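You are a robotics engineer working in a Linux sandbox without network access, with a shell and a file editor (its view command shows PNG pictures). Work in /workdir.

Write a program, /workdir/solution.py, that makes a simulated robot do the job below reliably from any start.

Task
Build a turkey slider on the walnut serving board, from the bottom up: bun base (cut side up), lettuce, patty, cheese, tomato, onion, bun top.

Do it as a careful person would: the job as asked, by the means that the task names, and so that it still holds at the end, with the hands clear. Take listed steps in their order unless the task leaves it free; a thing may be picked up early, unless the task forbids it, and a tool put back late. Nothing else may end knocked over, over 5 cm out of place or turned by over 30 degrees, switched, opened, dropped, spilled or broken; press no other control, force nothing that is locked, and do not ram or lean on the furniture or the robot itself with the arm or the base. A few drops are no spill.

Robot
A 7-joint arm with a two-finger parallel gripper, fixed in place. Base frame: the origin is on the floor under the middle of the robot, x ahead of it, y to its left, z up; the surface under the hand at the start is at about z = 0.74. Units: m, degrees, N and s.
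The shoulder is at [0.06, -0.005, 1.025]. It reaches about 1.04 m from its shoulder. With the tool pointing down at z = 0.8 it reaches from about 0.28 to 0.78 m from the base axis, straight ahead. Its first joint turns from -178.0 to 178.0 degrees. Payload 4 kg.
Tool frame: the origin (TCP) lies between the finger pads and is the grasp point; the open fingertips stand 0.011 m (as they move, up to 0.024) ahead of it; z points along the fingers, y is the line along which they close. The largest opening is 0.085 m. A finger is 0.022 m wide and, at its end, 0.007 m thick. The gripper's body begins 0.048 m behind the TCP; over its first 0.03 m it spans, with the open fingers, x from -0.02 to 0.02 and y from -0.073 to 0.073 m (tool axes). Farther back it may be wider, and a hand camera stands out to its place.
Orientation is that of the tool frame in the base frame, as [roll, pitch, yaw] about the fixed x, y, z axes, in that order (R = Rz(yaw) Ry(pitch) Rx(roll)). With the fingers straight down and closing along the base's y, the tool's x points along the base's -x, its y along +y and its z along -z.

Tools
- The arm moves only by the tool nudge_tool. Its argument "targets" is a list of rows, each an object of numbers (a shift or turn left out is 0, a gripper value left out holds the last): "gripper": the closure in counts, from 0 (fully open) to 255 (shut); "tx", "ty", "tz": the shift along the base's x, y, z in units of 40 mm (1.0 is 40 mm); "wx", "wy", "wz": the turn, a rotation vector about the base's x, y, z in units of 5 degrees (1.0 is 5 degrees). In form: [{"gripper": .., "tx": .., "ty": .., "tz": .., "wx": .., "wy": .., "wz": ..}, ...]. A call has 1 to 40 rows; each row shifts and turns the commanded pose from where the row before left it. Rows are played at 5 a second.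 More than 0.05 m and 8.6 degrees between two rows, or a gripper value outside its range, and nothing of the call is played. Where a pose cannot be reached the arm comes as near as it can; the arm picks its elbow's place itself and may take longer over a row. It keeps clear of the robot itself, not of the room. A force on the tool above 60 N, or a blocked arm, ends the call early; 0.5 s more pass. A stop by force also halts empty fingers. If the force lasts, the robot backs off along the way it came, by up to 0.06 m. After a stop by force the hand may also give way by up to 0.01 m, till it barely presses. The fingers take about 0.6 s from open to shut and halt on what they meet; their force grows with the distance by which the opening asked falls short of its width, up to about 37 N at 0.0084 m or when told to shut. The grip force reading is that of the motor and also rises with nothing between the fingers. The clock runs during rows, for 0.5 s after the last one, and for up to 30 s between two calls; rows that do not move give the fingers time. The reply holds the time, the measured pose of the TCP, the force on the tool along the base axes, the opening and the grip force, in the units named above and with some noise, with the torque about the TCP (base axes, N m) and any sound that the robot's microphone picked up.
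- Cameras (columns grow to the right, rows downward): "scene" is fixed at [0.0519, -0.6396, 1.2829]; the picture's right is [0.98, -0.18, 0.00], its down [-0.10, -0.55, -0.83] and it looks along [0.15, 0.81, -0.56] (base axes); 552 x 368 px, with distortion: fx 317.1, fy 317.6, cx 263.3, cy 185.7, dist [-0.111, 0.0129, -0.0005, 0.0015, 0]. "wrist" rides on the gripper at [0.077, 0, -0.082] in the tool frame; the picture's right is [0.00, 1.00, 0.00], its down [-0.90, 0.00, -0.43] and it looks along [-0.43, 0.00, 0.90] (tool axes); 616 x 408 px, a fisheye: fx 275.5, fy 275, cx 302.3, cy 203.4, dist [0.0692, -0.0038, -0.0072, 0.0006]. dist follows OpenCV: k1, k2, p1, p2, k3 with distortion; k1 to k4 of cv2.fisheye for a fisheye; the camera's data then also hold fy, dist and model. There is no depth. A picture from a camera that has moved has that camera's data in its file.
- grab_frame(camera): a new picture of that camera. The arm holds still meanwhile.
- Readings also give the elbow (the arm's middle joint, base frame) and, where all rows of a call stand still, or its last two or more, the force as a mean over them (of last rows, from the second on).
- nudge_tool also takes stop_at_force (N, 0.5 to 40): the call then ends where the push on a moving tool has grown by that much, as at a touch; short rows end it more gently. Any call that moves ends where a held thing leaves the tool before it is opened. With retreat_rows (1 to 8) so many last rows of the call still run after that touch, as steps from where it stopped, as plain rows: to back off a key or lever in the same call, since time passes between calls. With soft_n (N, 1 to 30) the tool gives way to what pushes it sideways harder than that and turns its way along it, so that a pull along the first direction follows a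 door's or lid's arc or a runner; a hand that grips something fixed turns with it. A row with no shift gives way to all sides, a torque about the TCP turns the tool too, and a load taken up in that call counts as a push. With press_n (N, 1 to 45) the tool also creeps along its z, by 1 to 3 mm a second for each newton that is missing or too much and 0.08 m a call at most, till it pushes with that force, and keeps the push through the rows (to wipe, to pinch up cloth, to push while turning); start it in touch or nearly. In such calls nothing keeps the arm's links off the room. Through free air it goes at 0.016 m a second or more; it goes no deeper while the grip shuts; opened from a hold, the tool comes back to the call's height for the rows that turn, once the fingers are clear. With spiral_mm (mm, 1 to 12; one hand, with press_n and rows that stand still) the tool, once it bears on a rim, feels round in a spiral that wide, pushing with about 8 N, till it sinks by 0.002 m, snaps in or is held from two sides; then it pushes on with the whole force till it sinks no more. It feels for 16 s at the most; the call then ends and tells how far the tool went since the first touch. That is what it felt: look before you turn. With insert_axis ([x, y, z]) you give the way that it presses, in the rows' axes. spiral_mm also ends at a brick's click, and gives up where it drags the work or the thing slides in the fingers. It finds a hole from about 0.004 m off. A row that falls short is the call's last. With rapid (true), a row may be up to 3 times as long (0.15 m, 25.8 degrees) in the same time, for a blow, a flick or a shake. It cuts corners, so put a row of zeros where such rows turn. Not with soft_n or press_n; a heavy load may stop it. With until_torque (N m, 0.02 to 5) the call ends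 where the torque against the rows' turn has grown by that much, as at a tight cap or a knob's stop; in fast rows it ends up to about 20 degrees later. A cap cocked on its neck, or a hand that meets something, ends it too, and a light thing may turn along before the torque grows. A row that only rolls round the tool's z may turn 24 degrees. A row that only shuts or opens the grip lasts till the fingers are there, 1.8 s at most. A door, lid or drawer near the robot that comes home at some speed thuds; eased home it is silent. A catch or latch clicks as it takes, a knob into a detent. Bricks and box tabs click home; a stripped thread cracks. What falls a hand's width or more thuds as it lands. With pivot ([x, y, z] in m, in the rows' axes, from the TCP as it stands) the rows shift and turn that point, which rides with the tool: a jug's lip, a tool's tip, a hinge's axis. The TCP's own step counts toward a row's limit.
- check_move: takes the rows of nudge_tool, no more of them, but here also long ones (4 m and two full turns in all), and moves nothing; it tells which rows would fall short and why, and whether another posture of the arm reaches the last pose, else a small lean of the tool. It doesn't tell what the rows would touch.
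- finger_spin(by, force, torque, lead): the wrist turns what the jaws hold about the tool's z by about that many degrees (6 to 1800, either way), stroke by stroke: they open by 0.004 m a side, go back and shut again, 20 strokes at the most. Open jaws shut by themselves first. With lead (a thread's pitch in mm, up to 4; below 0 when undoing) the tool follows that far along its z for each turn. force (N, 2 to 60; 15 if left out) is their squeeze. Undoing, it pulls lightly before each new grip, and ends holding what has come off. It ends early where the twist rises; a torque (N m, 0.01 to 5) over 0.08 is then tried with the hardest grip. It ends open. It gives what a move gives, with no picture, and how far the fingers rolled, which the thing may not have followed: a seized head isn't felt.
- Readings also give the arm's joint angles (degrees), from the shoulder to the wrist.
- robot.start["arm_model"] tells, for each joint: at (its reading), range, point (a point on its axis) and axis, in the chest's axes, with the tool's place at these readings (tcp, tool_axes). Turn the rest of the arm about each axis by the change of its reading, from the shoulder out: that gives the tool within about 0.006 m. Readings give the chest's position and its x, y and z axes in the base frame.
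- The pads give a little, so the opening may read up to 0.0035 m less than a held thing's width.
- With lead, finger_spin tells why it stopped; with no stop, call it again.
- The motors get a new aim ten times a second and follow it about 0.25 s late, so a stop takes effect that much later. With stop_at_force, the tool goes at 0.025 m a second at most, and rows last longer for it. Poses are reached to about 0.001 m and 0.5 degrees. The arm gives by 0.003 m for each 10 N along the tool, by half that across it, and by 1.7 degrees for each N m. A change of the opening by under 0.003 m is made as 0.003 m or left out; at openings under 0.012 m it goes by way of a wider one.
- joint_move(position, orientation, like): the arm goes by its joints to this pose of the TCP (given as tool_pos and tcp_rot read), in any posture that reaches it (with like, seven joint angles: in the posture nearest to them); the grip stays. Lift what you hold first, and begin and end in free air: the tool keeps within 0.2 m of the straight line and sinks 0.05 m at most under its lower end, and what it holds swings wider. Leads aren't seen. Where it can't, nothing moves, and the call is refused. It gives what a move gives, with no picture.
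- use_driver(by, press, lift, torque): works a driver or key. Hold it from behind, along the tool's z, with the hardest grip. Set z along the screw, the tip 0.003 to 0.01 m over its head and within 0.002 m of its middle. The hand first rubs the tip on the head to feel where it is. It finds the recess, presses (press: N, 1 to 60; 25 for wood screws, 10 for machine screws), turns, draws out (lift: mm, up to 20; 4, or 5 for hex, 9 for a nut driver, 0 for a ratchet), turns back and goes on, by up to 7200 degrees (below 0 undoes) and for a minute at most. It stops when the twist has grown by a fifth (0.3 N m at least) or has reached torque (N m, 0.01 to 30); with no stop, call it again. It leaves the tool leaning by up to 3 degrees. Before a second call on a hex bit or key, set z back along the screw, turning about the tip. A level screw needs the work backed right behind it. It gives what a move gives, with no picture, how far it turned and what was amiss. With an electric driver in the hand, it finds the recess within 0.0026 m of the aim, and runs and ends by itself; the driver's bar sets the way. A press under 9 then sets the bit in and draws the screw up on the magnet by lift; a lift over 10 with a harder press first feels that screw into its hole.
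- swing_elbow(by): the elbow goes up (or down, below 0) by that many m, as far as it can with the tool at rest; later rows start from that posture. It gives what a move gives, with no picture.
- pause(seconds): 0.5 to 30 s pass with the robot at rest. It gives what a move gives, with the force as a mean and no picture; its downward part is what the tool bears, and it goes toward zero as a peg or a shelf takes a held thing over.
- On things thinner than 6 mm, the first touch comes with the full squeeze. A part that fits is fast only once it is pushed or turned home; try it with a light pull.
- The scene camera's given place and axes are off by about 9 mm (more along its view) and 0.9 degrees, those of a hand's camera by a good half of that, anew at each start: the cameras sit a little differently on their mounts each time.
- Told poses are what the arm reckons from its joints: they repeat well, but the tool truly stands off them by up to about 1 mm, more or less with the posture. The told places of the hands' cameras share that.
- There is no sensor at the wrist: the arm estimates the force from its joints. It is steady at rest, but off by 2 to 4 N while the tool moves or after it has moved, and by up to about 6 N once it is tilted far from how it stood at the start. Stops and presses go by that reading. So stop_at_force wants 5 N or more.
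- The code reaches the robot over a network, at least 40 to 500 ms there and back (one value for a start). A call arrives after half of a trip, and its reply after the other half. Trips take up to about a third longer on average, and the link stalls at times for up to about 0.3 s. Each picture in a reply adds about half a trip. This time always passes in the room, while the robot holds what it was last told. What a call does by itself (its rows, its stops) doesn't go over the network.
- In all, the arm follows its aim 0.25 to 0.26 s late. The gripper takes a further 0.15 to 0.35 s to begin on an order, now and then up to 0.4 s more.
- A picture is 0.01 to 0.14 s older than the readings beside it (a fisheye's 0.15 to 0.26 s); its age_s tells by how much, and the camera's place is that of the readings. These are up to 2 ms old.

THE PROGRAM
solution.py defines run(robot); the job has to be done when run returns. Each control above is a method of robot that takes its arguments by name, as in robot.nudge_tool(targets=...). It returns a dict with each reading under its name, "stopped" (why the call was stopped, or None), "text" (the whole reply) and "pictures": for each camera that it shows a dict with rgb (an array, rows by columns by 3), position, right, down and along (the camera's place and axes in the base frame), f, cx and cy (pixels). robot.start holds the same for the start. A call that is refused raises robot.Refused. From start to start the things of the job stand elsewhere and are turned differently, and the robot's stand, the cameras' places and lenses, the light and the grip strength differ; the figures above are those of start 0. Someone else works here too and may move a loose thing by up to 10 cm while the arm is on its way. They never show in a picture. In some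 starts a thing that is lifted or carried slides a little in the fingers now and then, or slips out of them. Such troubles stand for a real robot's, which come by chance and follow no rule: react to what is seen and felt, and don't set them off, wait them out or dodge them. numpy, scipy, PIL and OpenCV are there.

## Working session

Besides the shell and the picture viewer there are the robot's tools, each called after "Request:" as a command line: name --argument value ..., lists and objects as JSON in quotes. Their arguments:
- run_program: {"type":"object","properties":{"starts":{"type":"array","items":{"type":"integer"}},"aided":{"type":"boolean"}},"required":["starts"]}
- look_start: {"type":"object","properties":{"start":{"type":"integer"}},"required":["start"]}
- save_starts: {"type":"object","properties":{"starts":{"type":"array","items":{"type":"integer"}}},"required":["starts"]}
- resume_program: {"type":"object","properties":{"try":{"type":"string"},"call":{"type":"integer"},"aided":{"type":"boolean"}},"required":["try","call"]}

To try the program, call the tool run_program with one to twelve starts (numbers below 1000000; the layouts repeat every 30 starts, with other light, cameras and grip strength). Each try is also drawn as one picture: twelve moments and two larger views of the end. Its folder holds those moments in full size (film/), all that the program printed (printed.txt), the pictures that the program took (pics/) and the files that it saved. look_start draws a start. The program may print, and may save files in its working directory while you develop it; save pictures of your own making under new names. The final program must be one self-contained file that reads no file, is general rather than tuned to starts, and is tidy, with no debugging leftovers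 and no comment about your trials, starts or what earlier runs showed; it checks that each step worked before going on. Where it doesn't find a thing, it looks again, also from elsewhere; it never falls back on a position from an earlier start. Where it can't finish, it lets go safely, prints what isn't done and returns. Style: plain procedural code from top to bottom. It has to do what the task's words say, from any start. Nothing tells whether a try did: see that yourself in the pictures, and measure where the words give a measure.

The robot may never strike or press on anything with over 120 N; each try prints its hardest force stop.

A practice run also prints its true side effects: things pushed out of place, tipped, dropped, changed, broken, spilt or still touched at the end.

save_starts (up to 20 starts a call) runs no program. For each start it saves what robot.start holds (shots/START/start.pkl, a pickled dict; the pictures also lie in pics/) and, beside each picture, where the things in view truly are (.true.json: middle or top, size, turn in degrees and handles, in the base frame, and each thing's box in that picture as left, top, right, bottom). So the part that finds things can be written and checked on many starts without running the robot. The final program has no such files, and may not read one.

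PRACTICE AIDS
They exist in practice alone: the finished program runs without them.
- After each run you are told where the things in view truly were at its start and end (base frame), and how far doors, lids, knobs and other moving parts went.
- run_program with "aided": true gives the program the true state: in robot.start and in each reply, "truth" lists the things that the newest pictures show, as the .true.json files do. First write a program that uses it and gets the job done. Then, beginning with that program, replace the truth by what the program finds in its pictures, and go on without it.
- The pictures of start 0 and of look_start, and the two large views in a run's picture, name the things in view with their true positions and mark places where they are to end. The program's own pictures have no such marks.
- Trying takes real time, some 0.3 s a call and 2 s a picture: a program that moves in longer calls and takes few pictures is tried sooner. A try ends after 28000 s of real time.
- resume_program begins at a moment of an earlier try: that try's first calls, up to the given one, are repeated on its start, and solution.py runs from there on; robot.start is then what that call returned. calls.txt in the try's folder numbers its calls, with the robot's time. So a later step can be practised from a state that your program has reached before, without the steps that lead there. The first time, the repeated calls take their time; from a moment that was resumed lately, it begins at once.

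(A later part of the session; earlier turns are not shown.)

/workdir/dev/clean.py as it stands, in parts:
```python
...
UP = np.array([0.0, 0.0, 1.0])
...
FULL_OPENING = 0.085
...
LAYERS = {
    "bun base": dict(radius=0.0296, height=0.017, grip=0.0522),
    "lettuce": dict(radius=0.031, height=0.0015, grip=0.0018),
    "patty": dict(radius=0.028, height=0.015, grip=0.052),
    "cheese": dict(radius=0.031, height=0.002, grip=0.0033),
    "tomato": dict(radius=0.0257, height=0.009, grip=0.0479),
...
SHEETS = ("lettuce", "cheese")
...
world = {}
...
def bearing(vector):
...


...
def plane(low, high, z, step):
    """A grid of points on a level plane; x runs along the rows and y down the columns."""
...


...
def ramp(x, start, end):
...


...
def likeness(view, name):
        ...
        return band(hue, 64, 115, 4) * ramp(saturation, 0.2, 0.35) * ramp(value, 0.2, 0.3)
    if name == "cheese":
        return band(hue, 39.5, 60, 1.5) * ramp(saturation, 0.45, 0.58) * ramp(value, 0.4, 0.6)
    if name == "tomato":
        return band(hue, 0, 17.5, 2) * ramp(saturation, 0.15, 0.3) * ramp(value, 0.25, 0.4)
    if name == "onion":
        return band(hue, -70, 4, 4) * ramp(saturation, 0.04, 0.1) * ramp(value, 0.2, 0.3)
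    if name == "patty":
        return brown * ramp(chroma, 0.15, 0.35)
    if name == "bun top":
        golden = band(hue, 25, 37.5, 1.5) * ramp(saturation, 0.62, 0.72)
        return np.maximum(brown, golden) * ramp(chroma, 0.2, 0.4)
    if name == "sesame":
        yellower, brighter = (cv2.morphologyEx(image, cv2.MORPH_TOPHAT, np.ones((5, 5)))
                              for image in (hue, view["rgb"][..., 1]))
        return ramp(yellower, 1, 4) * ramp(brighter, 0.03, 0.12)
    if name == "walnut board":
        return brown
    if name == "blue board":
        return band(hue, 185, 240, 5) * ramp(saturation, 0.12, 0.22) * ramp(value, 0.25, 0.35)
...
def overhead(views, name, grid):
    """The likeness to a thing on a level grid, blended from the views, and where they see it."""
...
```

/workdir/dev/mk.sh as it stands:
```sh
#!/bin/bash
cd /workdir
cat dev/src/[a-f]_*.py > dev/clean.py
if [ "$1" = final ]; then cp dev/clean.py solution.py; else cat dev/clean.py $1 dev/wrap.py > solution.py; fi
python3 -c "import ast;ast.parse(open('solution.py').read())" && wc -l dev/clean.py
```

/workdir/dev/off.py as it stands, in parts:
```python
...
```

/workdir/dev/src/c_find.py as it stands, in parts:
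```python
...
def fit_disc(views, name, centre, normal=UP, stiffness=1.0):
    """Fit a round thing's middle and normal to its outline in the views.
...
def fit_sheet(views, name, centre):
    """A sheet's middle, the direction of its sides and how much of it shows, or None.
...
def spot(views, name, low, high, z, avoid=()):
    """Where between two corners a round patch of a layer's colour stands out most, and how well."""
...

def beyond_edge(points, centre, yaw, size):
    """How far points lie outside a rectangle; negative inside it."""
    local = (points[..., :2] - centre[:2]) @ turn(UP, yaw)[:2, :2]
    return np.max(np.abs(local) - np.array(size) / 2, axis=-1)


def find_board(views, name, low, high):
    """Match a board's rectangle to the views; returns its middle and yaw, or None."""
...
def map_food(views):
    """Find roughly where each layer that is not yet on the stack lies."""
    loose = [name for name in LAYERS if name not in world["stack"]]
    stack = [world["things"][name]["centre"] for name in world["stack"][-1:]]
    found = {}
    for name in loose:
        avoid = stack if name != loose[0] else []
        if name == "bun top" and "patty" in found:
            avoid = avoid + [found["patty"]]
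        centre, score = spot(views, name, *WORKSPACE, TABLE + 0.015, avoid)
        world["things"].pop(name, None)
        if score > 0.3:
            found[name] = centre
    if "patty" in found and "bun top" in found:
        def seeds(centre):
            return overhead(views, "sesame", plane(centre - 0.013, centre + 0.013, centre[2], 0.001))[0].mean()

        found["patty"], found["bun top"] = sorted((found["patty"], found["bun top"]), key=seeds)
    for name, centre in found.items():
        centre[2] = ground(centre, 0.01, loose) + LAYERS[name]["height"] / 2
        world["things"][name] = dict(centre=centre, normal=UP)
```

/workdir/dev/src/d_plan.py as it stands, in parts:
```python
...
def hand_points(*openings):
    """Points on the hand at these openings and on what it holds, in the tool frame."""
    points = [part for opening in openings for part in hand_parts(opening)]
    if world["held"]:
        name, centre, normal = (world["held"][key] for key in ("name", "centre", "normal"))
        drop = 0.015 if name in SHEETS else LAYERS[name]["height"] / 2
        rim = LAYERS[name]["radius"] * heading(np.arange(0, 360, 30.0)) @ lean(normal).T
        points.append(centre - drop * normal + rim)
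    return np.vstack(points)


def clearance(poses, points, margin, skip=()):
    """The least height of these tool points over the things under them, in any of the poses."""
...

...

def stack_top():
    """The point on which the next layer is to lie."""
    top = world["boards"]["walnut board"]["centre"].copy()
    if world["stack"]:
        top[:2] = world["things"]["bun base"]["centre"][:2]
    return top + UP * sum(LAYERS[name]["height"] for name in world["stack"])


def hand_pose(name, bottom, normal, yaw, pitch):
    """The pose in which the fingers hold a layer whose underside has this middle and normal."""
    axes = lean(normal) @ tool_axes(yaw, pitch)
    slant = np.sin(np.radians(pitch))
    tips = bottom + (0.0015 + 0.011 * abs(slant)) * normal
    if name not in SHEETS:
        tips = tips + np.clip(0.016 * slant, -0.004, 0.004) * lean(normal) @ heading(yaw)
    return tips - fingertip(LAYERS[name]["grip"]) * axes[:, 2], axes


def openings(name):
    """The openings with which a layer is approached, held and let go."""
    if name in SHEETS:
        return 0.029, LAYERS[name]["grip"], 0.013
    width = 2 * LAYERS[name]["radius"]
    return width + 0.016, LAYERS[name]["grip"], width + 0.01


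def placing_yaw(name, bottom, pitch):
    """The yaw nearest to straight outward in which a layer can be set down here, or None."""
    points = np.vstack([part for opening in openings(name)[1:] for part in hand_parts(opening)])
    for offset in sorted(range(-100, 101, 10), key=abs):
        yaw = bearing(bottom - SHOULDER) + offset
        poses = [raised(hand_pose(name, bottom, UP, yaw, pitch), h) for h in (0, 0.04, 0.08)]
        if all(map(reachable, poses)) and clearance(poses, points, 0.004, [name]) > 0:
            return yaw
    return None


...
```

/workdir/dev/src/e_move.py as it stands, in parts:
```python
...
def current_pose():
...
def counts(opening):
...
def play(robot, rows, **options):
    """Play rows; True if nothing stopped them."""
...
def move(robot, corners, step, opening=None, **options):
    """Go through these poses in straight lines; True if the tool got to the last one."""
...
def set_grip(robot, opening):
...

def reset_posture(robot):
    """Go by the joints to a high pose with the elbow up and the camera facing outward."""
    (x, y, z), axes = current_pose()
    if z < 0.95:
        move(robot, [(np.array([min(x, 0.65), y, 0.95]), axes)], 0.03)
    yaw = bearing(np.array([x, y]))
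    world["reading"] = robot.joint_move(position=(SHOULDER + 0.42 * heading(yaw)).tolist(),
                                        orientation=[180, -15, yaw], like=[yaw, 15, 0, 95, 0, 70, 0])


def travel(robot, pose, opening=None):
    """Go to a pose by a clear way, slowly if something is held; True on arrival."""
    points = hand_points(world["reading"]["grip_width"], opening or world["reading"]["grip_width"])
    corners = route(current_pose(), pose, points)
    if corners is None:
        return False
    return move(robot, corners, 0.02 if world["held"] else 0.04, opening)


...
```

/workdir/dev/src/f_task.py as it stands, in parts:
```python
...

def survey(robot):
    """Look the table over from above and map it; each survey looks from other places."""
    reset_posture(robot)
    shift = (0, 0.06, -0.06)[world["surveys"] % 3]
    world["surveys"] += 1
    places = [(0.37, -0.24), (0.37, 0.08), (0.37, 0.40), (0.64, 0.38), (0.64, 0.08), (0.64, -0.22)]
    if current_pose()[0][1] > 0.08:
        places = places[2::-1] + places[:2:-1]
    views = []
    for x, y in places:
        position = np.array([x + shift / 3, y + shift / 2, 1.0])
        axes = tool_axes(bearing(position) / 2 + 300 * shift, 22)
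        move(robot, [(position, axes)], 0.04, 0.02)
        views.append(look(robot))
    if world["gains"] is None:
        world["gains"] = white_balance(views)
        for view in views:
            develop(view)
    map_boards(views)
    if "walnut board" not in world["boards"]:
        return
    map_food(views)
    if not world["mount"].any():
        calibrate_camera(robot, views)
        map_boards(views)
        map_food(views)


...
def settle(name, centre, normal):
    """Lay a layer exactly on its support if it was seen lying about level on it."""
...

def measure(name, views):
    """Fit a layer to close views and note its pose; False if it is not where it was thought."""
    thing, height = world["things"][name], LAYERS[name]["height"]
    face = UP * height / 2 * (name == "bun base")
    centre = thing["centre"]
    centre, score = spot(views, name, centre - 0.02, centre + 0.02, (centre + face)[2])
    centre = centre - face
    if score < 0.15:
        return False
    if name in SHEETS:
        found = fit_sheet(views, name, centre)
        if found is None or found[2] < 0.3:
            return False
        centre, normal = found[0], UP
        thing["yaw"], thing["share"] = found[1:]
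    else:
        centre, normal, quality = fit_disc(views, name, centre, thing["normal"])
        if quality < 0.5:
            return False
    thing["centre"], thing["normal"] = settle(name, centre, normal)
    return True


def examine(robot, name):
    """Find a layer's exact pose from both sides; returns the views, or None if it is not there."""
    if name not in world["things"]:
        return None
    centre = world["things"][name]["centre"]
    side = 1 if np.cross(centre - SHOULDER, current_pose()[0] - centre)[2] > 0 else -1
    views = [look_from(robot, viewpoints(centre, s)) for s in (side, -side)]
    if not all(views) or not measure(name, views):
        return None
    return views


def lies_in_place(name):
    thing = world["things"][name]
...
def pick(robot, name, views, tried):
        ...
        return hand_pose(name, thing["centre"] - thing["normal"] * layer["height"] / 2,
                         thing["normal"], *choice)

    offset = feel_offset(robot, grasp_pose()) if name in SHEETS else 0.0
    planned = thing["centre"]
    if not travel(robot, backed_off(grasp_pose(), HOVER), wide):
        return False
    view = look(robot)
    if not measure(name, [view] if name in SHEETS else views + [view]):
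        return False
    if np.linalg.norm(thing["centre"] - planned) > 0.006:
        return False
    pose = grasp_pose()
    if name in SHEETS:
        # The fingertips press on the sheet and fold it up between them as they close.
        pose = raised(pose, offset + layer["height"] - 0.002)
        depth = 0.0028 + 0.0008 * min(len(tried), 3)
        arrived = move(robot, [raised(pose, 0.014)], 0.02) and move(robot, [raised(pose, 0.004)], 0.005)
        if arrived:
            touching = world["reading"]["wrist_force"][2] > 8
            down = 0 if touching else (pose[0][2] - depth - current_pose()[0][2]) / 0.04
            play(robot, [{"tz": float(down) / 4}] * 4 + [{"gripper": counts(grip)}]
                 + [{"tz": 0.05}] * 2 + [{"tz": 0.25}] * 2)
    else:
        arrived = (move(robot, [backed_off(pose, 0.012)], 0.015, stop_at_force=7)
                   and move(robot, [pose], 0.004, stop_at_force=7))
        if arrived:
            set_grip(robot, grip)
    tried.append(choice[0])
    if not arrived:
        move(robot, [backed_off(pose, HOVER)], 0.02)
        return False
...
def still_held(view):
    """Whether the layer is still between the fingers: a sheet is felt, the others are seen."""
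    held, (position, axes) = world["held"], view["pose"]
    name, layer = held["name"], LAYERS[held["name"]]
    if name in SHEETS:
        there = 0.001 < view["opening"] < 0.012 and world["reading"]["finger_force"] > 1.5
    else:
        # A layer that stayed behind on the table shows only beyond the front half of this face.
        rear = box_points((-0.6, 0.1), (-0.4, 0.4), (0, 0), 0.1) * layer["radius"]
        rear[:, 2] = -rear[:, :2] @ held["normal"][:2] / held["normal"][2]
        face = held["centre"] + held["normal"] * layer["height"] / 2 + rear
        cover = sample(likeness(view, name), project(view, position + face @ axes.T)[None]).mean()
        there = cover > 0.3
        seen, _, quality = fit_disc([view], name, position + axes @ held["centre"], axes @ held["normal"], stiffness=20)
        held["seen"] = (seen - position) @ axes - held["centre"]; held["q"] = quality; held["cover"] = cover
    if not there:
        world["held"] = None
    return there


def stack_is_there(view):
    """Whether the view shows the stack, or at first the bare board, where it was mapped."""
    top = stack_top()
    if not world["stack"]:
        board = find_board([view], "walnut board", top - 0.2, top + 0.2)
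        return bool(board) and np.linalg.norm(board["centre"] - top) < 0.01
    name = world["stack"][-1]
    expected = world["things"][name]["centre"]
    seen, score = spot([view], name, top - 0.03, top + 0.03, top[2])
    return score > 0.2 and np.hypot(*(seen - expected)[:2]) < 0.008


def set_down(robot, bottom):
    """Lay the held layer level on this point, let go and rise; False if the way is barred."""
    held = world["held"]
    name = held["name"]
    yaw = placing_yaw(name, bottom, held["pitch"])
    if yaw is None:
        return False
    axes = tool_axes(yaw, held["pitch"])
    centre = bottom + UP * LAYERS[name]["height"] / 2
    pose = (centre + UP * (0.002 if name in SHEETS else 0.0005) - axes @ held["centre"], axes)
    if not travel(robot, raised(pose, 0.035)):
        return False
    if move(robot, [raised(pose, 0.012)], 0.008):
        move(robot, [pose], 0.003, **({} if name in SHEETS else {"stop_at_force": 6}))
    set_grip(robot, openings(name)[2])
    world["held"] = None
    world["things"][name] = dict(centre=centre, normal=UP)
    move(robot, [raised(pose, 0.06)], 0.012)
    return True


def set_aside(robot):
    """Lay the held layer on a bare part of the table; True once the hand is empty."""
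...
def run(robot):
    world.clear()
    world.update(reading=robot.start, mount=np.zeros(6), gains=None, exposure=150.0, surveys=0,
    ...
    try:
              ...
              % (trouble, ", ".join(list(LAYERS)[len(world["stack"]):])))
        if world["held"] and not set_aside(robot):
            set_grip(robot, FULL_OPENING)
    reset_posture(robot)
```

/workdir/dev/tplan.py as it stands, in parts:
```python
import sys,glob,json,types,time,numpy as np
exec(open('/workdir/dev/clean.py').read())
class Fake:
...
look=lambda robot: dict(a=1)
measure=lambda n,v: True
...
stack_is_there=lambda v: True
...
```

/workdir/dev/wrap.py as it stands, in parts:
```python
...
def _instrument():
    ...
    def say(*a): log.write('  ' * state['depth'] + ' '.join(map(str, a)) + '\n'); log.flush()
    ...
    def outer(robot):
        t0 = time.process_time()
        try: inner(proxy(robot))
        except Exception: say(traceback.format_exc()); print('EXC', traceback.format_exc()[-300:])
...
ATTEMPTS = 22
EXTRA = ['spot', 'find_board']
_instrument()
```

```bash
cd /workdir; cat > dev/ed.py <<'E'
def sub(f,a,b):
    p='/workdir/dev/src/'+f; s=open(p).read(); assert s.count(a)==1,(f,a,s.count(a)); open(p,'w').write(s.replace(a,b))
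def repl(f,start,end,new):
    p='/workdir/dev/src/'+f; s=open(p).read(); a=s.index(start); b=s.index(end,a+1) if end else len(s); open(p,'w').write(s[:a]+new+s[b:])
E
python3 - <<'E'
exec(open('/workdir/dev/ed.py').read())
sub('b_vision.py','return brown * ramp(chroma, 0.15, 0.35)','return brown * ramp(chroma, 0.15, 0.45)')
sub('b_vision.py','* ramp(chroma, 0.2, 0.4)','* ramp(chroma, 0.22, 0.55)')
sub('c_find.py','''    if "patty" in found and "bun top" in found:
        def seeds(centre):
            return overhead(views, "sesame", plane(centre - 0.013, centre + 0.013, centre[2], 0.001))[0].mean()

        found["patty"], found["bun top"] = sorted((found["patty"], found["bun top"]), key=seeds)
''','''    if "patty" in found and "bun top" in found:
        found["patty"], found["bun top"] = sorted((found["patty"], found["bun top"]),
                                                  key=lambda centre: seeds(views, centre))
''')
sub('c_find.py','''def beyond_edge(''','''def seeds(views, centre):
    """The share of sesame seeds around a place: what tells the bun top from the patty."""
    return overhead(views, "sesame", plane(centre - 0.013, centre + 0.013, centre[2], 0.001))[0].mean()


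def beyond_edge(''')
repl('d_plan.py','def stack_top','def hand_pose','''def stack_top():
    """The point on which the next layer is to lie: on the last one and over the bun base."""
    if not world["stack"]:
        return world["boards"]["walnut board"]["centre"]
    name = world["stack"][-1]
    return np.append(world["things"]["bun base"]["centre"][:2],
                     world["things"][name]["centre"][2] + LAYERS[name]["height"] / 2)


''')
sub('d_plan.py','clearance(poses, points, 0.004, [name]) > 0:','clearance(poses, points, 0.004, [name, *world["stack"]]) > 0:')
repl('e_move.py','def reset_posture','def travel','''def rise(robot):
    """Open the hand and lift it clear of everything on the table."""
    (x, y, z), axes = current_pose()
    move(robot, [(np.array([min(x, 0.65), y, max(z, 0.95)]), axes)], 0.03, FULL_OPENING)


''')
repl('f_task.py','def survey','    if world["gains"] is None','''def survey(robot):
    """Look the table over from above and map it; each survey looks from other places."""
    rise(robot)
    set_grip(robot, 0.02)
    shift = (0, 0.03, -0.03)[world["surveys"] % 3]
    world["surveys"] += 1
    places = [(0.37, -0.24), (0.37, 0.08), (0.37, 0.40), (0.64, 0.38), (0.64, 0.08), (0.64, -0.22)]
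    if current_pose()[0][1] > 0.08:
        places = places[2::-1] + places[:2:-1]
    views = []
    for x, y in places:
        # Going by the joints also brings the elbow back up, wherever it has drifted.
        outward = bearing(np.array([x, y]))
        world["reading"] = robot.joint_move(position=[x + shift / 2, y + shift, 1.0],
                                            orientation=[180, -22, outward / 2 + 600 * shift],
                                            like=[outward, 15, 0, 95, 0, 70, 0])
        views.append(look(robot))
''')
repl('f_task.py','def measure','def examine','''def measure(name, views):
    """Fit a layer to close views and note its pose; False if it is not where it was thought."""
    thing, height = world["things"][name], LAYERS[name]["height"]
    face = UP * height / 2 * (name == "bun base")
    centre, normal = thing["centre"], UP
    centre, score = spot(views, name, centre - 0.02, centre + 0.02, (centre + face)[2])
    centre = centre - face
    if score < 0.15:
        return False
    if name in ("patty", "bun top"):
        if (seeds(views, centre + UP * height / 2) > 0.05) != (name == "bun top"):
            return False
    if name in SHEETS:
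        found = fit_sheet(views, name, centre)
        if found is None or found[2] < 0.3:
            return False
        centre, thing["yaw"], thing["share"] = found
    else:
        *fitted, quality = fit_disc(views, name, centre, thing["normal"])
        if quality > 0.5:
            centre, normal = fitted
        elif score < 0.35:
            return False
    thing["centre"], thing["normal"] = settle(name, centre, normal)
    return True


def is_there(view, name):
    """Whether a view shows a layer where it was last measured."""
    thing = world["things"][name]
    middle = thing["centre"] + thing["normal"] * LAYERS[name]["height"] / 2 * (name == "bun base")
    seen, score = spot([view], name, middle - 0.03, middle + 0.03, middle[2])
    return score > 0.15 and np.linalg.norm(seen - middle) < 0.008


''')
sub('f_task.py','''    if not measure(name, [view] if name in SHEETS else views + [view]):
''','''    if not (is_there(view, name) and measure(name, [view] if name in SHEETS else views + [view])):
''')
repl('f_task.py','def stack_is_there','def set_down','''def stack_is_there(view):
    """Whether the view shows the stack, or at first the bare board, where it was mapped."""
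    if world["stack"]:
        return is_there(view, world["stack"][-1])
    top = stack_top()
    board = find_board([view], "walnut board", top - 0.2, top + 0.2)
    return bool(board) and np.linalg.norm(board["centre"] - top) < 0.01


''')
sub('f_task.py','there = cover > 0.3','there = cover > 0.2')
sub('f_task.py','    reset_posture(robot)\n','    rise(robot)\n')
sub('f_task.py','''        if world["held"] and not set_aside(robot):
            set_grip(robot, FULL_OPENING)
''','''        if world["held"]:
            set_aside(robot)
''')
# experiment hooks
sub('f_task.py','''            play(robot, [{"tz": float(down) / 4}] * 4 + [{"gripper": counts(grip)}]
                 + [{"tz": 0.05}] * 2 + [{"tz": 0.25}] * 2)
''','''            play(robot, [{"tz": float(down) / 4}] * 4 + TUNE[name]["mid"] + [{"gripper": counts(grip)}] * 3
                 + [{"tz": 0.05}] * 2 + [{"tz": 0.25}] * 2)
''')
sub('f_task.py','UP * (0.002 if name in SHEETS else 0.0005)','UP * (TUNE[name]["h"] if name in SHEETS else 0.0005)')
sub('d_plan.py','return 0.029, LAYERS[name]["grip"], 0.013','return 0.029, LAYERS[name]["grip"], TUNE[name]["open"]')
open('/workdir/dev/x1.py','w').write('''
import os
TUNE = {}
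for _n in SHEETS:
    _a, _b = os.urandom(2)
    _h, _o = [(0.002, 0.013), (0.009, 0.03), (0.016, 0.03), (0.016, 0.03)][_a % 4]
    TUNE[_n] = dict(h=_h, open=_o, mid=[[], [{"gripper": counts(0.013)}] * 2 + [{"tz": 0.05}]][_b % 2])
''')
s=open('/workdir/dev/wrap.py').read()
s=s.replace("EXTRA = ['spot', 'find_board']","EXTRA = ['spot', 'find_board', 'seeds', 'is_there']").replace("        t0 = time.process_time()\n","        t0 = time.process_time(); say('TUNE', G.get('TUNE'))\n")
open('/workdir/dev/wrap.py','w').write(s)
E
dev/mk.sh dev/x1.py; sed -i "s#^exec(open('/workdir/dev/clean.py').read())#exec(open('/workdir/dev/clean.py').read()); exec(open('/workdir/dev/x1.py').read())#; s/^stack_is_there=.*/stack_is_there=lambda v: True; is_there=lambda v,n: True/" dev/tplan.py; timeout 200 python3 dev/tplan.py 3 8; cat dev/t5.py | head -30; (timeout 500 python3 dev/t8.py 2>&1 | tail -14 | cut -c1-220)
```

```text
1075 dev/clean.py
done 6.995473146438599
exec(open('dev/off.py').read())
from scipy.optimize import linprog
M=pickle.load(open('dev/mounts.pkl','rb'))
def hmap(T,P):
    h=np.full(len(P),0.74)
    for n in BOARDS:
        t=T[n]; a=np.radians(t['yaw']); A=np.array([[np.cos(a),np.sin(a)],[-np.sin(a),np.cos(a)]])
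        h[(np.abs((P-t['centre'][:2])@A.T)<np.array(t['size'][:2])/2).all(1)]=t['foot_top_z'][1]
    return h
def rest(T,n):
    c=np.array(T[n]['centre']); r=LAYERS[n]['radius']*0.97; g=plane((-r,-r),(r,r),0,0.001)[...,:2].reshape(-1,2); g=g[np.hypot(*g.T)<r]
    x=linprog([1,0,0],A_ub=-np.c_[np.ones(len(g)),g],b_ub=-hmap(T,g+c[:2]),bounds=[(None,None)]*3).x
    return unit(np.array([-x[1],-x[2],1]))
def ta(n): return '%4.1f@%4.0f'%(angle_between(n,UP),bearing(n))
names=sys.argv[1:] or list(RIMS); rows=[]
for n in names:
  print(n); E=[]
  for f,g,m,X,T in pickle.load(open('dev/set_%s.pkl'%n.replace(' ','_'),'rb')):
    world.update(gains=g,mount=m,exposure=150.)
    vs=[make_view(x['pic'],(x['pos'],x['R']),0.085) for x in X]
    for v in vs: develop(v)
    t=np.array(T[n]['centre']); c,nn,q=fit_disc(vs,n,t+[0.003,-0.002,0.004])
    rr=rest(T,n); E.append(c-t); print('  ',f,(c-t)*1000,ta(nn),'rest',ta(rr),'err %.1f q %.2f'%(angle_between(nn,rr),q),'z',t[2],T[n]['top_z'])
    row=[]
    dirs=heading(np.arange(0,360,6.))[:,:2]
    for v in vs[:2]:
        o=outline(v,n,c,nn,dirs); p,ok,_=edges(v,n,o,dirs,4); m=o.mean(0).round()
        im=cv2.resize(cv2.getRectSubPix(np.clip(v['rgb']*150,0,255).astype(np.uint8),(111,111),tuple(map(float,m))),None,fx=2.8,fy=2.8,interpolation=cv2.INTER_CUBIC)
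        for a,b,k in zip(o,p,ok):
            cv2.circle(im,tuple(np.round((a-m+55.5)*2.8-0.5).astype(int)),0,(255,255,255),-1)
120 wa [ 2.7 -0.7] -0.5 wh [ 0.4 -1.3] 0.2 bl [0.9 0.2] -0.3 card [ 203.   -82.6 -209.6  -82.6] [6, 1, 0, 1, 5, 2, 0] 2.6s
121 wa [ 1.4 -1. ] -0.1 wh [ 1.1 -1.4] 0.2 bl [-1.   0.1] 0.2 card [ 206.2  -81.8 -208.9  -80.8] [1, 1, 1, 0, 1, 0, 19] 2.6s
125 wa [3.  0.1] -0.1 wh [ 0.7 -0.2] 0.2 bl [2.2 1.1] 0.0 card [ 204.7  -83.5 -207.4  -84.7] [2, 1, 1, 2, 0, 1, 3] 2.5s
128 wa [-1.3 -2.3] 0.0 wh [-1.4 -2.6] 0.5 bl [-0.8  0. ] -0.5 card [ 205.5  -86.4 -208.6  -84.7] [3, 1, 3, 1, 1, 0, 0] 2.5s
132 wa [-1.9  1.2] 0.2 wh [-0.9 -0.7] -0.1 bl [0.3 2.9] -0.1 card [ 135.8  -84.2 -209.7  -84.1] [3, 0, 0, 3, 0, 1, 5] 2.6s
135 wa [ 2.2 -1.3] -0.4 wh [ 0.6 -1. ] 0.3 bl [ 0.9 -0.4] -0.4 card [ 198.4  -87.1 -207.3  -82.7] [3, 2, 1, 2, 1, 1, 2] 2.6s
136 wa [ 0.5 -0.7] 0.4 wh [-1.6 -2.1] 0.1 bl [ 1.1 -0.4] 0.4 card [ 202.6  -83.5 -208.5  -85.4] [1, 3, 0, 1, 1, 0, 1] 2.6s
138 wa [1.6 0.4] 0.2 wh [-0.   0.2] -0.3 bl [0.6 1.7] 0.1 card [ 202.8  -85.5 -211.9  -83.2] [2, 1, 2, 1, 1, 2, 1] 2.6s
139 wa [2.1 0.2] -0.1 wh [-0.8 -1.8] 0.0 bl [-0.2 -0.8] 0.7 card [ 207.6  -82.2 -206.8  -85.9] [2, 2, 2, 2, 0, 1, 1] 2.6s
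140 wa [ 1.3 -0.9] -0.1 wh [ 0.7 -0.8] 0.7 bl [ 0.2 -0.3] -0.2 card [ 203.2  -83.1 -210.4  -81. ] [1, 2, 1, 1, 1, 3, 3] 2.7s
144 wa [ 0.5 -0.1] -0.5 wh [-0.5 -1.4] 0.1 bl [-1.   0.7] -0.1 card [ 207.3  -82.3 -207.1  -85.8] [2, 1, 0, 2, 1, 5, 0] 2.5s
146 wa [ 2.  -1.4] 0.5 wh [-0.7 -0.2] 0.0 bl [ 0.6 -0.2] 0.1 card [ 205.6  -82.2 -210.2  -85. ] [1, 0, 0, 0, 0, 0, 3] 2.6s
```

```bash
cd /workdir; sed -i 's/spot(views, name, centre - 0.02, centre + 0.02, /spot(views, name, centre - 0.03, centre + 0.03, /' dev/src/f_task.py; timeout 400 python3 dev/t5.py patty "bun top" 2>&1 | cut -c1-100; dev/mk.sh dev/x1.py
```

```text
patty
Traceback (most recent call last):
  File "/workdir/dev/t5.py", line 20, in <module>
    vs=[make_view(x['pic'],(x['pos'],x['R']),0.085) for x in X]
        ~~~~~~~~~^^^^^^^^^^^^^^^^^^^^^^^^^^^^^^^^^^
  File "/workdir/dev/src/b_vision.py", line 57, in make_view
    view["free"] = free_pixels(view)
                   ~~~~~~~~~~~^^^^^^
  File "/workdir/dev/src/b_vision.py", line 42, in free_pixels
    if world["card"]:
       ~~~~~^^^^^^^^
KeyError: 'card'
1075 dev/clean.py
```

```bash
cd /workdir; sed -i 's/world.update(gains=g,mount=m,exposure=150.)/world.update(gains=g,mount=m,exposure=150.,card=None)/' dev/t5.py; timeout 400 python3 dev/t5.py patty "bun top" 2>&1 | sed 's/ z .*//' | cut -c1-100
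```

```text
patty
   120 [ 0.4 -0.7 -0.5] 13.9@  91 rest 10.4@  82 err 3.9 q 0.90
   121 [ 1.4 -2.  -0.1]  4.4@  33 rest  0.0@   0 err 4.4 q 0.93
   125 [ 1.2 -1.2  0.6]  1.5@  -9 rest  0.0@   0 err 1.5 q 0.92
   128 [-1.6 -0.7 -0.6]  1.0@  20 rest  0.0@   0 err 1.0 q 0.95
   132 [-0.6 -0.5 -0.2] 10.1@ 176 rest 11.1@ 180 err 1.2 q 0.93
   135 [ 1.  -0.7 -0.1]  5.3@  29 rest  0.0@   0 err 5.3 q 0.88
   136 [-0.3  0.4 -0.4]  5.2@  48 rest  0.0@   0 err 5.2 q 0.92
   138 [ 0.9  0.7 -0.3]  4.7@   7 rest  0.0@   0 err 4.7 q 0.88
   139 [ 0.7 -1.3  0.5]  4.1@  37 rest  0.0@   0 err 4.1 q 0.92
   140 [-0.2 -0.3 -0.2]  3.9@ 106 rest  0.0@   0 err 3.9 q 0.92
   144 [-0.4  0.5 -0.3]  1.9@  77 rest  0.0@   0 err 1.9 q 0.95
   146 [-0.5 -0.5 -1. ]  4.4@ 140 rest  0.0@   0 err 4.4 q 0.97
   mean [ 0.2 -0.5 -0.2] sd [0.9 0.7 0.4]
bun top
   120 [ 1.7 -1.9  3.1] 16.0@ -13 rest 11.3@  -7 err 4.9 q 0.87
   121 [ 0.  -1.1  2.2]  0.7@ -97 rest  0.0@   0 err 0.7 q 0.95
   125 [0.8 0.3 2.8]  1.0@ 179 rest  0.0@   0 err 1.0 q 0.87
   128 [-1.   0.8  0.6]  5.8@  84 rest  0.0@   0 err 5.8 q 0.98
   132 [-2.1  0.4  3.7]  3.5@ 114 rest  0.0@   0 err 3.5 q 1.00
   135 [ 0.5 -0.9  3. ]  1.9@ 128 rest  0.0@   0 err 1.9 q 0.92
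   136 [0.8 0.5 3.1]  0.9@   2 rest  0.0@   0 err 0.9 q 0.95
   138 [ 1.  -0.2  4.4]  2.0@ -76 rest  0.0@   0 err 2.0 q 0.95
   139 [-0.5 -1.1  3.5]  2.2@ 151 rest  0.0@   0 err 2.2 q 0.92
   140 [ 1.5 -0.6  2.3] 19.8@ -22 rest 12.3@ -25 err 7.6 q 0.95
   144 [-0.8 -0.   4.7]  1.1@  89 rest  0.0@   0 err 1.1 q 0.90
   146 [ 1.  -0.9  2.9]  1.0@  79 rest  0.0@   0 err 1.0 q 0.98
   mean [ 0.3 -0.4  3. ] sd [1.1 0.8 1. ]
```

Request:
run_program --starts '[0,1,2,3,4,5,6,7,8,10,12,16]' --aided true

```text
start 0: the program ran to its end; ended at 377 s after 185 calls; force stops 0; side effects: none; picture: runs/016_start0/film.png
truly, at the start (base frame, m): bun base middle [0.744, 0.311, 0.755]; lettuce leaf middle [0.585, 0.346, 0.75], its own corners [[0.564, 0.378, 0.751], [0.556, 0.323, 0.751], [0.605, 0.315, 0.751], [0.616, 0.369, 0.751]], 100% lying open; fried turkey patty middle [0.672, -0.065, 0.752]; cheese slice middle [0.503, -0.232, 0.75], its own corners [[0.476, -0.206, 0.75], [0.477, -0.26, 0.75], [0.531, -0.259, 0.75], [0.53, -0.204, 0.75]], 100% lying open; tomato slice middle [0.375, 0.223, 0.745]; red onion slice middle [0.671, 0.024, 0.744]; bun top middle [0.666, -0.274, 0.757]; walnut serving board middle [0.479, 0.06, 0.748], turned -12.0 degrees; prep board middle [0.559, -0.189, 0.744], turned -97.0 degrees
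truly, at the end (base frame, m): bun base middle [0.479, 0.06, 0.765]; lettuce leaf middle [0.479, 0.06, 0.774], its own corners [[0.448, 0.083, 0.777], [0.459, 0.029, 0.776], [0.508, 0.037, 0.775], [0.499, 0.092, 0.776]], 100% lying open; fried turkey patty middle [0.48, 0.059, 0.781]; cheese slice middle [0.476, 0.062, 0.791], its own corners [[0.444, 0.082, 0.792], [0.456, 0.031, 0.788], [0.508, 0.041, 0.793], [0.498, 0.093, 0.794]], 100% lying open; tomato slice middle [0.48, 0.062, 0.797]; bun top middle [0.479, 0.06, 0.822]; walnut serving board middle [0.479, 0.06, 0.748], turned -12.0 degrees; prep board middle [0.63, 0.296, 0.744], turned -90.0 degrees; prep board middle [0.559, -0.189, 0.744], turned -97.0 degrees
The slider is built.

start 1: the program ran to its end; ended at 471 s after 231 calls; force stops 0; side effects: none; picture: runs/016_start1/film.png
truly, at the start (base frame, m): bun base middle [0.687, 0.063, 0.749]; lettuce leaf middle [0.481, 0.397, 0.75], its own corners [[0.45, 0.42, 0.751], [0.461, 0.365, 0.751], [0.51, 0.374, 0.751], [0.501, 0.429, 0.751]], 100% lying open; fried turkey patty middle [0.652, 0.152, 0.747]; cheese slice middle [0.563, -0.236, 0.75], its own corners [[0.527, -0.226, 0.75], [0.553, -0.273, 0.75], [0.6, -0.247, 0.75], [0.574, -0.199, 0.75]], 100% lying open; tomato slice middle [0.453, 0.292, 0.751]; red onion slice middle [0.612, -0.071, 0.753]; bun top middle [0.846, -0.19, 0.752]; walnut serving board middle [0.538, 0.073, 0.748], turned 92.0 degrees; prep board middle [0.54, 0.365, 0.744], turned -70.0 degrees
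truly, at the end (base frame, m): bun base middle [0.537, 0.073, 0.765]; lettuce leaf middle [0.537, 0.075, 0.774], its own corners [[0.507, 0.098, 0.776], [0.517, 0.044, 0.776], [0.566, 0.052, 0.775], [0.558, 0.106, 0.777]], 100% lying open; fried turkey patty middle [0.536, 0.074, 0.781]; cheese slice middle [0.535, 0.074, 0.789], its own corners [[0.513, 0.043, 0.788], [0.566, 0.052, 0.788], [0.557, 0.105, 0.789], [0.504, 0.095, 0.788]], 100% lying open; tomato slice middle [0.538, 0.074, 0.797]; bun top middle [0.538, 0.07, 0.821]; walnut serving board middle [0.538, 0.073, 0.748], turned 92.0 degrees; prep board middle [0.592, -0.172, 0.744], turned -69.0 degrees
The slider is built.

start 2: the program ran to its end; ended at 345 s after 185 calls; force stops 0; side effects: none; picture: runs/016_start2/film.png
truly, at the start (base frame, m): bun base middle [0.499, 0.308, 0.758]; lettuce leaf middle [0.566, 0.396, 0.75], its own corners [[0.56, 0.434, 0.751], [0.53, 0.387, 0.751], [0.572, 0.36, 0.751], [0.603, 0.406, 0.751]], 100% lying open; fried turkey patty middle [0.52, 0.126, 0.747]; cheese slice middle [0.534, -0.26, 0.75], its own corners [[0.496, -0.252, 0.75], [0.526, -0.297, 0.75], [0.571, -0.268, 0.75], [0.542, -0.222, 0.75]], 100% lying open; tomato slice middle [0.689, 0.348, 0.753]; red onion slice middle [0.642, -0.2, 0.753]; bun top middle [0.463, -0.13, 0.761]; walnut serving board middle [0.661, 0.069, 0.748], turned 100.0 degrees; prep board middle [0.587, 0.333, 0.744], turned -113.0 degrees; prep board middle [0.558, -0.194, 0.744], turned -65.0 degrees; recipe card middle [0.862, -0.001, 0.873], turned -85.0 degrees
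truly, at the end (base frame, m): bun base middle [0.662, 0.07, 0.765]; lettuce leaf middle [0.663, 0.065, 0.774], its own corners [[0.685, 0.096, 0.775], [0.631, 0.084, 0.776], [0.641, 0.037, 0.779], [0.695, 0.047, 0.78]], 100% lying open; fried turkey patty middle [0.661, 0.07, 0.781]; cheese slice middle [0.663, 0.066, 0.79], its own corners [[0.641, 0.035, 0.788], [0.693, 0.045, 0.789], [0.685, 0.096, 0.791], [0.631, 0.088, 0.789]], 100% lying open; tomato slice middle [0.662, 0.07, 0.796]; bun top middle [0.662, 0.07, 0.821]; walnut serving board middle [0.661, 0.069, 0.748], turned 100.0 degrees; prep board middle [0.587, 0.333, 0.744], turned -113.0 degrees; recipe card middle [0.862, -0.001, 0.873], turned -85.0 degrees; prep board middle [0.558, -0.194, 0.744], turned -65.0 degrees
The slider is built.

start 3: the program ran to its end; ended at 436 s after 218 calls; force stops 0; side effects: none; picture: runs/016_start3/film.png
truly, at the start (base frame, m): bun base middle [0.47, -0.122, 0.758]; lettuce leaf middle [0.522, 0.325, 0.75], its own corners [[0.505, 0.359, 0.751], [0.491, 0.305, 0.751], [0.539, 0.292, 0.751], [0.555, 0.345, 0.751]], 100% lying open; fried turkey patty middle [0.628, -0.312, 0.754]; cheese slice middle [0.497, -0.26, 0.75], its own corners [[0.463, -0.242, 0.75], [0.479, -0.293, 0.75], [0.531, -0.278, 0.75], [0.514, -0.225, 0.75]], 100% lying open; tomato slice middle [0.606, -0.023, 0.745]; red onion slice middle [0.698, 0.067, 0.744]; bun top middle [0.597, -0.111, 0.761]; walnut serving board middle [0.418, 0.041, 0.748], turned 22.0 degrees; prep board middle [0.537, -0.202, 0.744], turned -80.0 degrees
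truly, at the end (base frame, m): bun base middle [0.418, 0.043, 0.765]; lettuce leaf middle [0.415, 0.047, 0.774], its own corners [[0.432, 0.081, 0.777], [0.381, 0.059, 0.78], [0.398, 0.014, 0.775], [0.45, 0.033, 0.775]], 100% lying open; fried turkey patty middle [0.419, 0.044, 0.781]; cheese slice middle [0.418, 0.043, 0.791], its own corners [[0.395, 0.013, 0.793], [0.448, 0.021, 0.791], [0.441, 0.072, 0.795], [0.387, 0.065, 0.792]], 100% lying open; tomato slice middle [0.418, 0.043, 0.798]; bun top middle [0.419, 0.043, 0.822]; walnut serving board middle [0.418, 0.041, 0.748], turned 22.0 degrees; prep board middle [0.537, -0.202, 0.744], turned -80.0 degrees; prep board middle [0.563, 0.271, 0.744], turned -95.0 degrees
The slider is built.

start 4: the program ran to its end; ended at 416 s after 217 calls; force stops 0; side effects: none; picture: runs/016_start4/film.png
truly, at the start (base frame, m): bun base middle [0.374, 0.338, 0.749]; lettuce leaf middle [0.589, 0.563, 0.75], its own corners [[0.565, 0.593, 0.751], [0.563, 0.537, 0.751], [0.612, 0.534, 0.751], [0.617, 0.59, 0.751]], 100% lying open; fried turkey patty middle [0.725, 0.06, 0.747]; cheese slice middle [0.453, -0.04, 0.75], its own corners [[0.425, -0.014, 0.75], [0.427, -0.067, 0.75], [0.481, -0.067, 0.75], [0.48, -0.012, 0.75]], 100% lying open; tomato slice middle [0.604, 0.459, 0.753]; red onion slice middle [0.699, 0.178, 0.744]; bun top middle [0.585, -0.129, 0.759]; walnut serving board middle [0.515, 0.231, 0.748], turned 179.0 degrees; prep board middle [0.508, 0.004, 0.744], turned -97.0 degrees
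truly, at the end (base frame, m): bun base middle [0.514, 0.233, 0.765]; lettuce leaf middle [0.521, 0.224, 0.775], its own corners [[0.537, 0.259, 0.775], [0.487, 0.235, 0.777], [0.505, 0.192, 0.78], [0.556, 0.212, 0.779]], 100% lying open; fried turkey patty middle [0.518, 0.229, 0.782]; cheese slice middle [0.515, 0.231, 0.792], its own corners [[0.48, 0.238, 0.788], [0.503, 0.198, 0.79], [0.55, 0.225, 0.789], [0.528, 0.264, 0.787]], 94% lying open; tomato slice middle [0.4, 0.36, 0.745]; red onion slice middle [0.699, 0.178, 0.744]; bun top middle [0.585, -0.129, 0.759]; walnut serving board middle [0.515, 0.231, 0.748], turned 179.0 degrees; prep board middle [0.64, 0.519, 0.744], turned -84.0 degrees; prep board middle [0.508, 0.004, 0.744], turned -97.0 degrees
Not done (it found no way there; nothing moved). Missing from the slider: cheese, tomato, onion, bun top.

start 5: the program ran to its end; ended at 165 s after 78 calls; force stops 0; side effects: none; picture: runs/016_start5/film.png
truly, at the start (base frame, m): bun base middle [0.44, 0.209, 0.757]; lettuce leaf middle [0.503, 0.284, 0.75], its own corners [[0.484, 0.317, 0.751], [0.473, 0.263, 0.751], [0.522, 0.251, 0.751], [0.535, 0.306, 0.751]], 100% lying open; fried turkey patty middle [0.517, -0.303, 0.756]; cheese slice middle [0.418, -0.301, 0.75], its own corners [[0.389, -0.277, 0.75], [0.394, -0.33, 0.75], [0.448, -0.326, 0.75], [0.443, -0.271, 0.75]], 100% lying open; tomato slice middle [0.7, 0.067, 0.745]; red onion slice middle [0.588, -0.139, 0.749]; bun top middle [0.689, -0.122, 0.752]; walnut serving board middle [0.52, 0.006, 0.748], turned 19.0 degrees; prep board middle [0.546, 0.231, 0.744], turned -93.0 degrees; prep board middle [0.47, -0.253, 0.744], turned -93.0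 degrees
truly, at the end (base frame, m): bun base middle [0.381, 0.38, 0.749]; lettuce leaf middle [0.503, 0.284, 0.75], its own corners [[0.484, 0.317, 0.751], [0.473, 0.263, 0.751], [0.522, 0.251, 0.751], [0.535, 0.306, 0.751]], 100% lying open; fried turkey patty middle [0.517, -0.303, 0.756]; cheese slice middle [0.418, -0.301, 0.75], its own corners [[0.389, -0.277, 0.75], [0.394, -0.33, 0.75], [0.448, -0.326, 0.75], [0.443, -0.271, 0.75]], 100% lying open; tomato slice middle [0.7, 0.067, 0.745]; red onion slice middle [0.588, -0.139, 0.749]; bun top middle [0.689, -0.122, 0.752]; walnut serving board middle [0.52, 0.006, 0.748], turned 19.0 degrees; prep board middle [0.546, 0.231, 0.744], turned -93.0 degrees
Not done (it found no way there; nothing moved). Missing from the slider: bun base, lettuce, patty, cheese, tomato, onion, bun top.

start 6: the program ran to its end; ended at 677 s after 303 calls; force stops 0; side effects: none; picture: runs/016_start6/film.png
truly, at the start (base frame, m): bun base middle [0.45, 0.222, 0.755]; lettuce leaf middle [0.51, 0.325, 0.75], its own corners [[0.487, 0.356, 0.751], [0.482, 0.3, 0.751], [0.531, 0.295, 0.751], [0.538, 0.35, 0.751]], 100% lying open; fried turkey patty middle [0.565, -0.362, 0.756]; cheese slice middle [0.484, -0.308, 0.75], its own corners [[0.456, -0.282, 0.75], [0.459, -0.336, 0.75], [0.513, -0.334, 0.75], [0.511, -0.279, 0.75]], 100% lying open; tomato slice middle [0.61, 0.198, 0.753]; red onion slice middle [0.709, -0.011, 0.744]; bun top middle [0.585, -0.243, 0.761]; walnut serving board middle [0.518, -0.022, 0.748], turned -118.0 degrees; prep board middle [0.539, -0.263, 0.744], turned -96.0 degrees
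truly, at the end (base frame, m): bun base middle [0.517, -0.023, 0.765]; lettuce leaf middle [0.517, -0.024, 0.773], its own corners [[0.493, 0.006, 0.774], [0.49, -0.049, 0.771], [0.539, -0.054, 0.773], [0.545, 0.001, 0.777]], 100% lying open; fried turkey patty middle [0.514, -0.025, 0.781]; cheese slice middle [0.52, -0.027, 0.792], its own corners [[0.489, -0.046, 0.788], [0.507, 0.0, 0.789], [0.551, -0.012, 0.794], [0.543, -0.055, 0.787]], 89% lying open; tomato slice middle [0.516, -0.023, 0.802]; red onion slice middle [0.516, -0.025, 0.81]; bun top middle [0.585, -0.243, 0.761]; walnut serving board middle [0.518, -0.022, 0.748], turned -118.0 degrees; prep board middle [0.558, 0.278, 0.744], turned -86.0 degrees; prep board middle [0.539, -0.263, 0.744], turned -96.0 degrees
Not done (too many attempts have failed). Missing from the slider: onion, bun top.

start 7: the program ran to its end; ended at 357 s after 178 calls; force stops 0; side effects: none; picture: runs/016_start7/film.png
truly, at the start (base frame, m): bun base middle [0.37, 0.325, 0.749]; lettuce leaf middle [0.591, 0.471, 0.75], its own corners [[0.575, 0.506, 0.751], [0.558, 0.453, 0.751], [0.606, 0.437, 0.751], [0.624, 0.49, 0.751]], 100% lying open; fried turkey patty middle [0.718, 0.167, 0.747]; cheese slice middle [0.535, -0.168, 0.75], its own corners [[0.507, -0.143, 0.75], [0.509, -0.196, 0.75], [0.563, -0.195, 0.75], [0.561, -0.14, 0.75]], 100% lying open; tomato slice middle [0.652, 0.298, 0.753]; red onion slice middle [0.655, -0.122, 0.753]; bun top middle [0.507, -0.023, 0.761]; walnut serving board middle [0.47, 0.133, 0.748], turned 56.0 degrees; prep board middle [0.628, 0.415, 0.744], turned -99.0 degrees; prep board middle [0.59, -0.124, 0.744], turned -96.0 degrees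; recipe card middle [0.896, 0.17, 0.873], turned -86.0 degrees
truly, at the end (base frame, m): bun base middle [0.469, 0.132, 0.765]; lettuce leaf middle [0.47, 0.132, 0.775], its own corners [[0.488, 0.165, 0.777], [0.436, 0.146, 0.776], [0.453, 0.1, 0.779], [0.503, 0.118, 0.78]], 100% lying open; fried turkey patty middle [0.47, 0.134, 0.781]; cheese slice middle [0.468, 0.134, 0.792], its own corners [[0.436, 0.145, 0.788], [0.451, 0.104, 0.788], [0.501, 0.122, 0.789], [0.486, 0.164, 0.788]], 92% lying open; tomato slice middle [0.44, 0.32, 0.745]; red onion slice middle [0.655, -0.122, 0.753]; bun top middle [0.507, -0.023, 0.761]; walnut serving board middle [0.47, 0.133, 0.748], turned 56.0 degrees; prep board middle [0.628, 0.415, 0.744], turned -99.0 degrees
Not done (it found no way there; nothing moved). Missing from the slider: cheese, tomato, onion, bun top.

start 8: the program ran to its end; ended at 410 s after 185 calls; force stops 0; side effects: none; picture: runs/016_start8/film.png
truly, at the start (base frame, m): bun base middle [0.777, 0.288, 0.754]; lettuce leaf middle [0.616, 0.294, 0.75], its own corners [[0.602, 0.33, 0.751], [0.583, 0.277, 0.751], [0.63, 0.259, 0.751], [0.65, 0.311, 0.751]], 100% lying open; fried turkey patty middle [0.471, -0.231, 0.756]; cheese slice middle [0.477, -0.335, 0.75], its own corners [[0.451, -0.307, 0.75], [0.45, -0.361, 0.75], [0.504, -0.362, 0.75], [0.505, -0.308, 0.75]], 100% lying open; tomato slice middle [0.66, 0.37, 0.749]; red onion slice middle [0.634, -0.251, 0.753]; bun top middle [0.617, -0.368, 0.761]; walnut serving board middle [0.648, -0.012, 0.748], turned -93.0 degrees; prep board middle [0.651, 0.236, 0.744], turned -101.0 degrees
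truly, at the end (base frame, m): bun base middle [0.648, -0.011, 0.765]; lettuce leaf middle [0.647, -0.008, 0.774], its own corners [[0.674, 0.018, 0.779], [0.619, 0.015, 0.778], [0.621, -0.033, 0.777], [0.676, -0.032, 0.776]], 100% lying open; fried turkey patty middle [0.648, -0.011, 0.781]; cheese slice middle [0.646, -0.011, 0.79], its own corners [[0.62, 0.015, 0.792], [0.619, -0.037, 0.791], [0.673, -0.038, 0.794], [0.674, 0.015, 0.791]], 100% lying open; tomato slice middle [0.647, -0.012, 0.797]; bun top middle [0.648, -0.011, 0.821]; walnut serving board middle [0.648, -0.012, 0.748], turned -93.0 degrees; prep board middle [0.534, -0.293, 0.744], turned -99.0 degrees; recipe card middle [0.856, -0.153, 0.873], turned -91.0 degrees; prep board middle [0.651, 0.236, 0.744], turned -101.0 degrees
The slider is built.

start 10: the program ran to its end; ended at 376 s after 186 calls; force stops 0; side effects: none; picture: runs/016_start10/film.png
truly, at the start (base frame, m): bun base middle [0.387, 0.222, 0.749]; lettuce leaf middle [0.547, 0.376, 0.75], its own corners [[0.532, 0.411, 0.751], [0.514, 0.358, 0.751], [0.562, 0.342, 0.751], [0.581, 0.394, 0.751]], 100% lying open; fried turkey patty middle [0.363, -0.174, 0.747]; cheese slice middle [0.501, -0.248, 0.75], its own corners [[0.472, -0.223, 0.75], [0.476, -0.277, 0.75], [0.53, -0.273, 0.75], [0.526, -0.218, 0.75]], 100% lying open; tomato slice middle [0.658, 0.216, 0.753]; red onion slice middle [0.741, -0.31, 0.744]; bun top middle [0.689, 0.071, 0.752]; walnut serving board middle [0.505, 0.063, 0.748], turned -39.0 degrees; prep board middle [0.584, 0.319, 0.744], turned -99.0 degrees
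truly, at the end (base frame, m): bun base middle [0.505, 0.063, 0.765]; lettuce leaf middle [0.504, 0.065, 0.775], its own corners [[0.529, 0.093, 0.779], [0.474, 0.086, 0.777], [0.48, 0.037, 0.777], [0.534, 0.044, 0.78]], 100% lying open; fried turkey patty middle [0.504, 0.064, 0.781]; cheese slice middle [0.503, 0.063, 0.79], its own corners [[0.473, 0.086, 0.788], [0.48, 0.034, 0.789], [0.534, 0.04, 0.79], [0.527, 0.094, 0.788]], 100% lying open; tomato slice middle [0.505, 0.064, 0.797]; bun top middle [0.505, 0.064, 0.821]; walnut serving board middle [0.505, 0.063, 0.748], turned -39.0 degrees; prep board middle [0.584, 0.319, 0.744], turned -99.0 degrees; prep board middle [0.553, -0.201, 0.744], turned -93.0 degrees
The slider is built.

start 12: the program ran to its end; ended at 382 s after 185 calls; force stops 0; side effects: none; picture: runs/016_start12/film.png
truly, at the start (base frame, m): bun base middle [0.65, 0.119, 0.758]; lettuce leaf middle [0.597, 0.26, 0.75], its own corners [[0.585, 0.297, 0.751], [0.563, 0.246, 0.751], [0.608, 0.225, 0.751], [0.632, 0.275, 0.751]], 100% lying open; fried turkey patty middle [0.423, -0.196, 0.752]; cheese slice middle [0.52, -0.343, 0.75], its own corners [[0.486, -0.326, 0.75], [0.503, -0.377, 0.75], [0.554, -0.361, 0.75], [0.538, -0.309, 0.75]], 100% lying open; tomato slice middle [0.568, 0.189, 0.753]; red onion slice middle [0.591, -0.215, 0.753]; bun top middle [0.871, -0.323, 0.752]; walnut serving board middle [0.678, -0.056, 0.748], turned -7.0 degrees; prep board middle [0.628, 0.201, 0.744], turned -104.0 degrees
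truly, at the end (base frame, m): bun base middle [0.676, -0.055, 0.765]; lettuce leaf middle [0.678, -0.054, 0.774], its own corners [[0.71, -0.033, 0.776], [0.655, -0.026, 0.776], [0.648, -0.075, 0.775], [0.702, -0.084, 0.777]], 100% lying open; fried turkey patty middle [0.675, -0.054, 0.781]; cheese slice middle [0.675, -0.061, 0.79], its own corners [[0.642, -0.079, 0.789], [0.694, -0.092, 0.785], [0.707, -0.042, 0.789], [0.655, -0.029, 0.79]], 100% lying open; tomato slice middle [0.675, -0.055, 0.798]; bun top middle [0.676, -0.054, 0.822]; walnut serving board middle [0.678, -0.056, 0.748], turned -7.0 degrees; prep board middle [0.628, 0.201, 0.744], turned -104.0 degrees; recipe card middle [0.915, 0.01, 0.873], turned -87.0 degrees; prep board middle [0.561, -0.286, 0.744], turned -80.0 degrees
The slider is built.

start 16: the program ran to its end; ended at 332 s after 178 calls; force stops 0; side effects: none; picture: runs/016_start16/film.png
truly, at the start (base frame, m): bun base middle [0.466, 0.428, 0.749]; lettuce leaf middle [0.615, 0.559, 0.75], its own corners [[0.599, 0.594, 0.751], [0.583, 0.54, 0.751], [0.63, 0.525, 0.751], [0.648, 0.577, 0.751]], 100% lying open; fried turkey patty middle [0.462, 0.303, 0.747]; cheese slice middle [0.521, -0.055, 0.75], its own corners [[0.493, -0.029, 0.75], [0.495, -0.083, 0.75], [0.549, -0.082, 0.75], [0.548, -0.027, 0.75]], 100% lying open; tomato slice middle [0.643, 0.411, 0.753]; red onion slice middle [0.488, 0.022, 0.753]; bun top middle [0.779, 0.029, 0.752]; walnut serving board middle [0.613, 0.236, 0.748], turned 101.0 degrees; prep board middle [0.576, -0.011, 0.744], turned -97.0 degrees
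truly, at the end (base frame, m): bun base middle [0.612, 0.236, 0.765]; lettuce leaf middle [0.616, 0.234, 0.774], its own corners [[0.633, 0.268, 0.775], [0.582, 0.247, 0.777], [0.6, 0.201, 0.776], [0.652, 0.22, 0.775]], 100% lying open; fried turkey patty middle [0.613, 0.234, 0.781]; cheese slice middle [0.612, 0.235, 0.793], its own corners [[0.579, 0.245, 0.786], [0.594, 0.205, 0.789], [0.645, 0.222, 0.79], [0.629, 0.265, 0.787]], 92% lying open; tomato slice middle [0.48, 0.26, 0.745]; red onion slice middle [0.488, 0.022, 0.753]; bun top middle [0.779, 0.029, 0.752]; walnut serving board middle [0.613, 0.236, 0.748], turned 101.0 degrees; prep board middle [0.576, -0.011, 0.744], turned -97.0 degrees; prep board middle [0.652, 0.503, 0.744], turned -98.0 degrees; recipe card middle [0.885, 0.302, 0.873], turned -89.0 degrees
Not done (it found no way there; nothing moved). Missing from the slider: cheese, tomato, onion, bun top.
```

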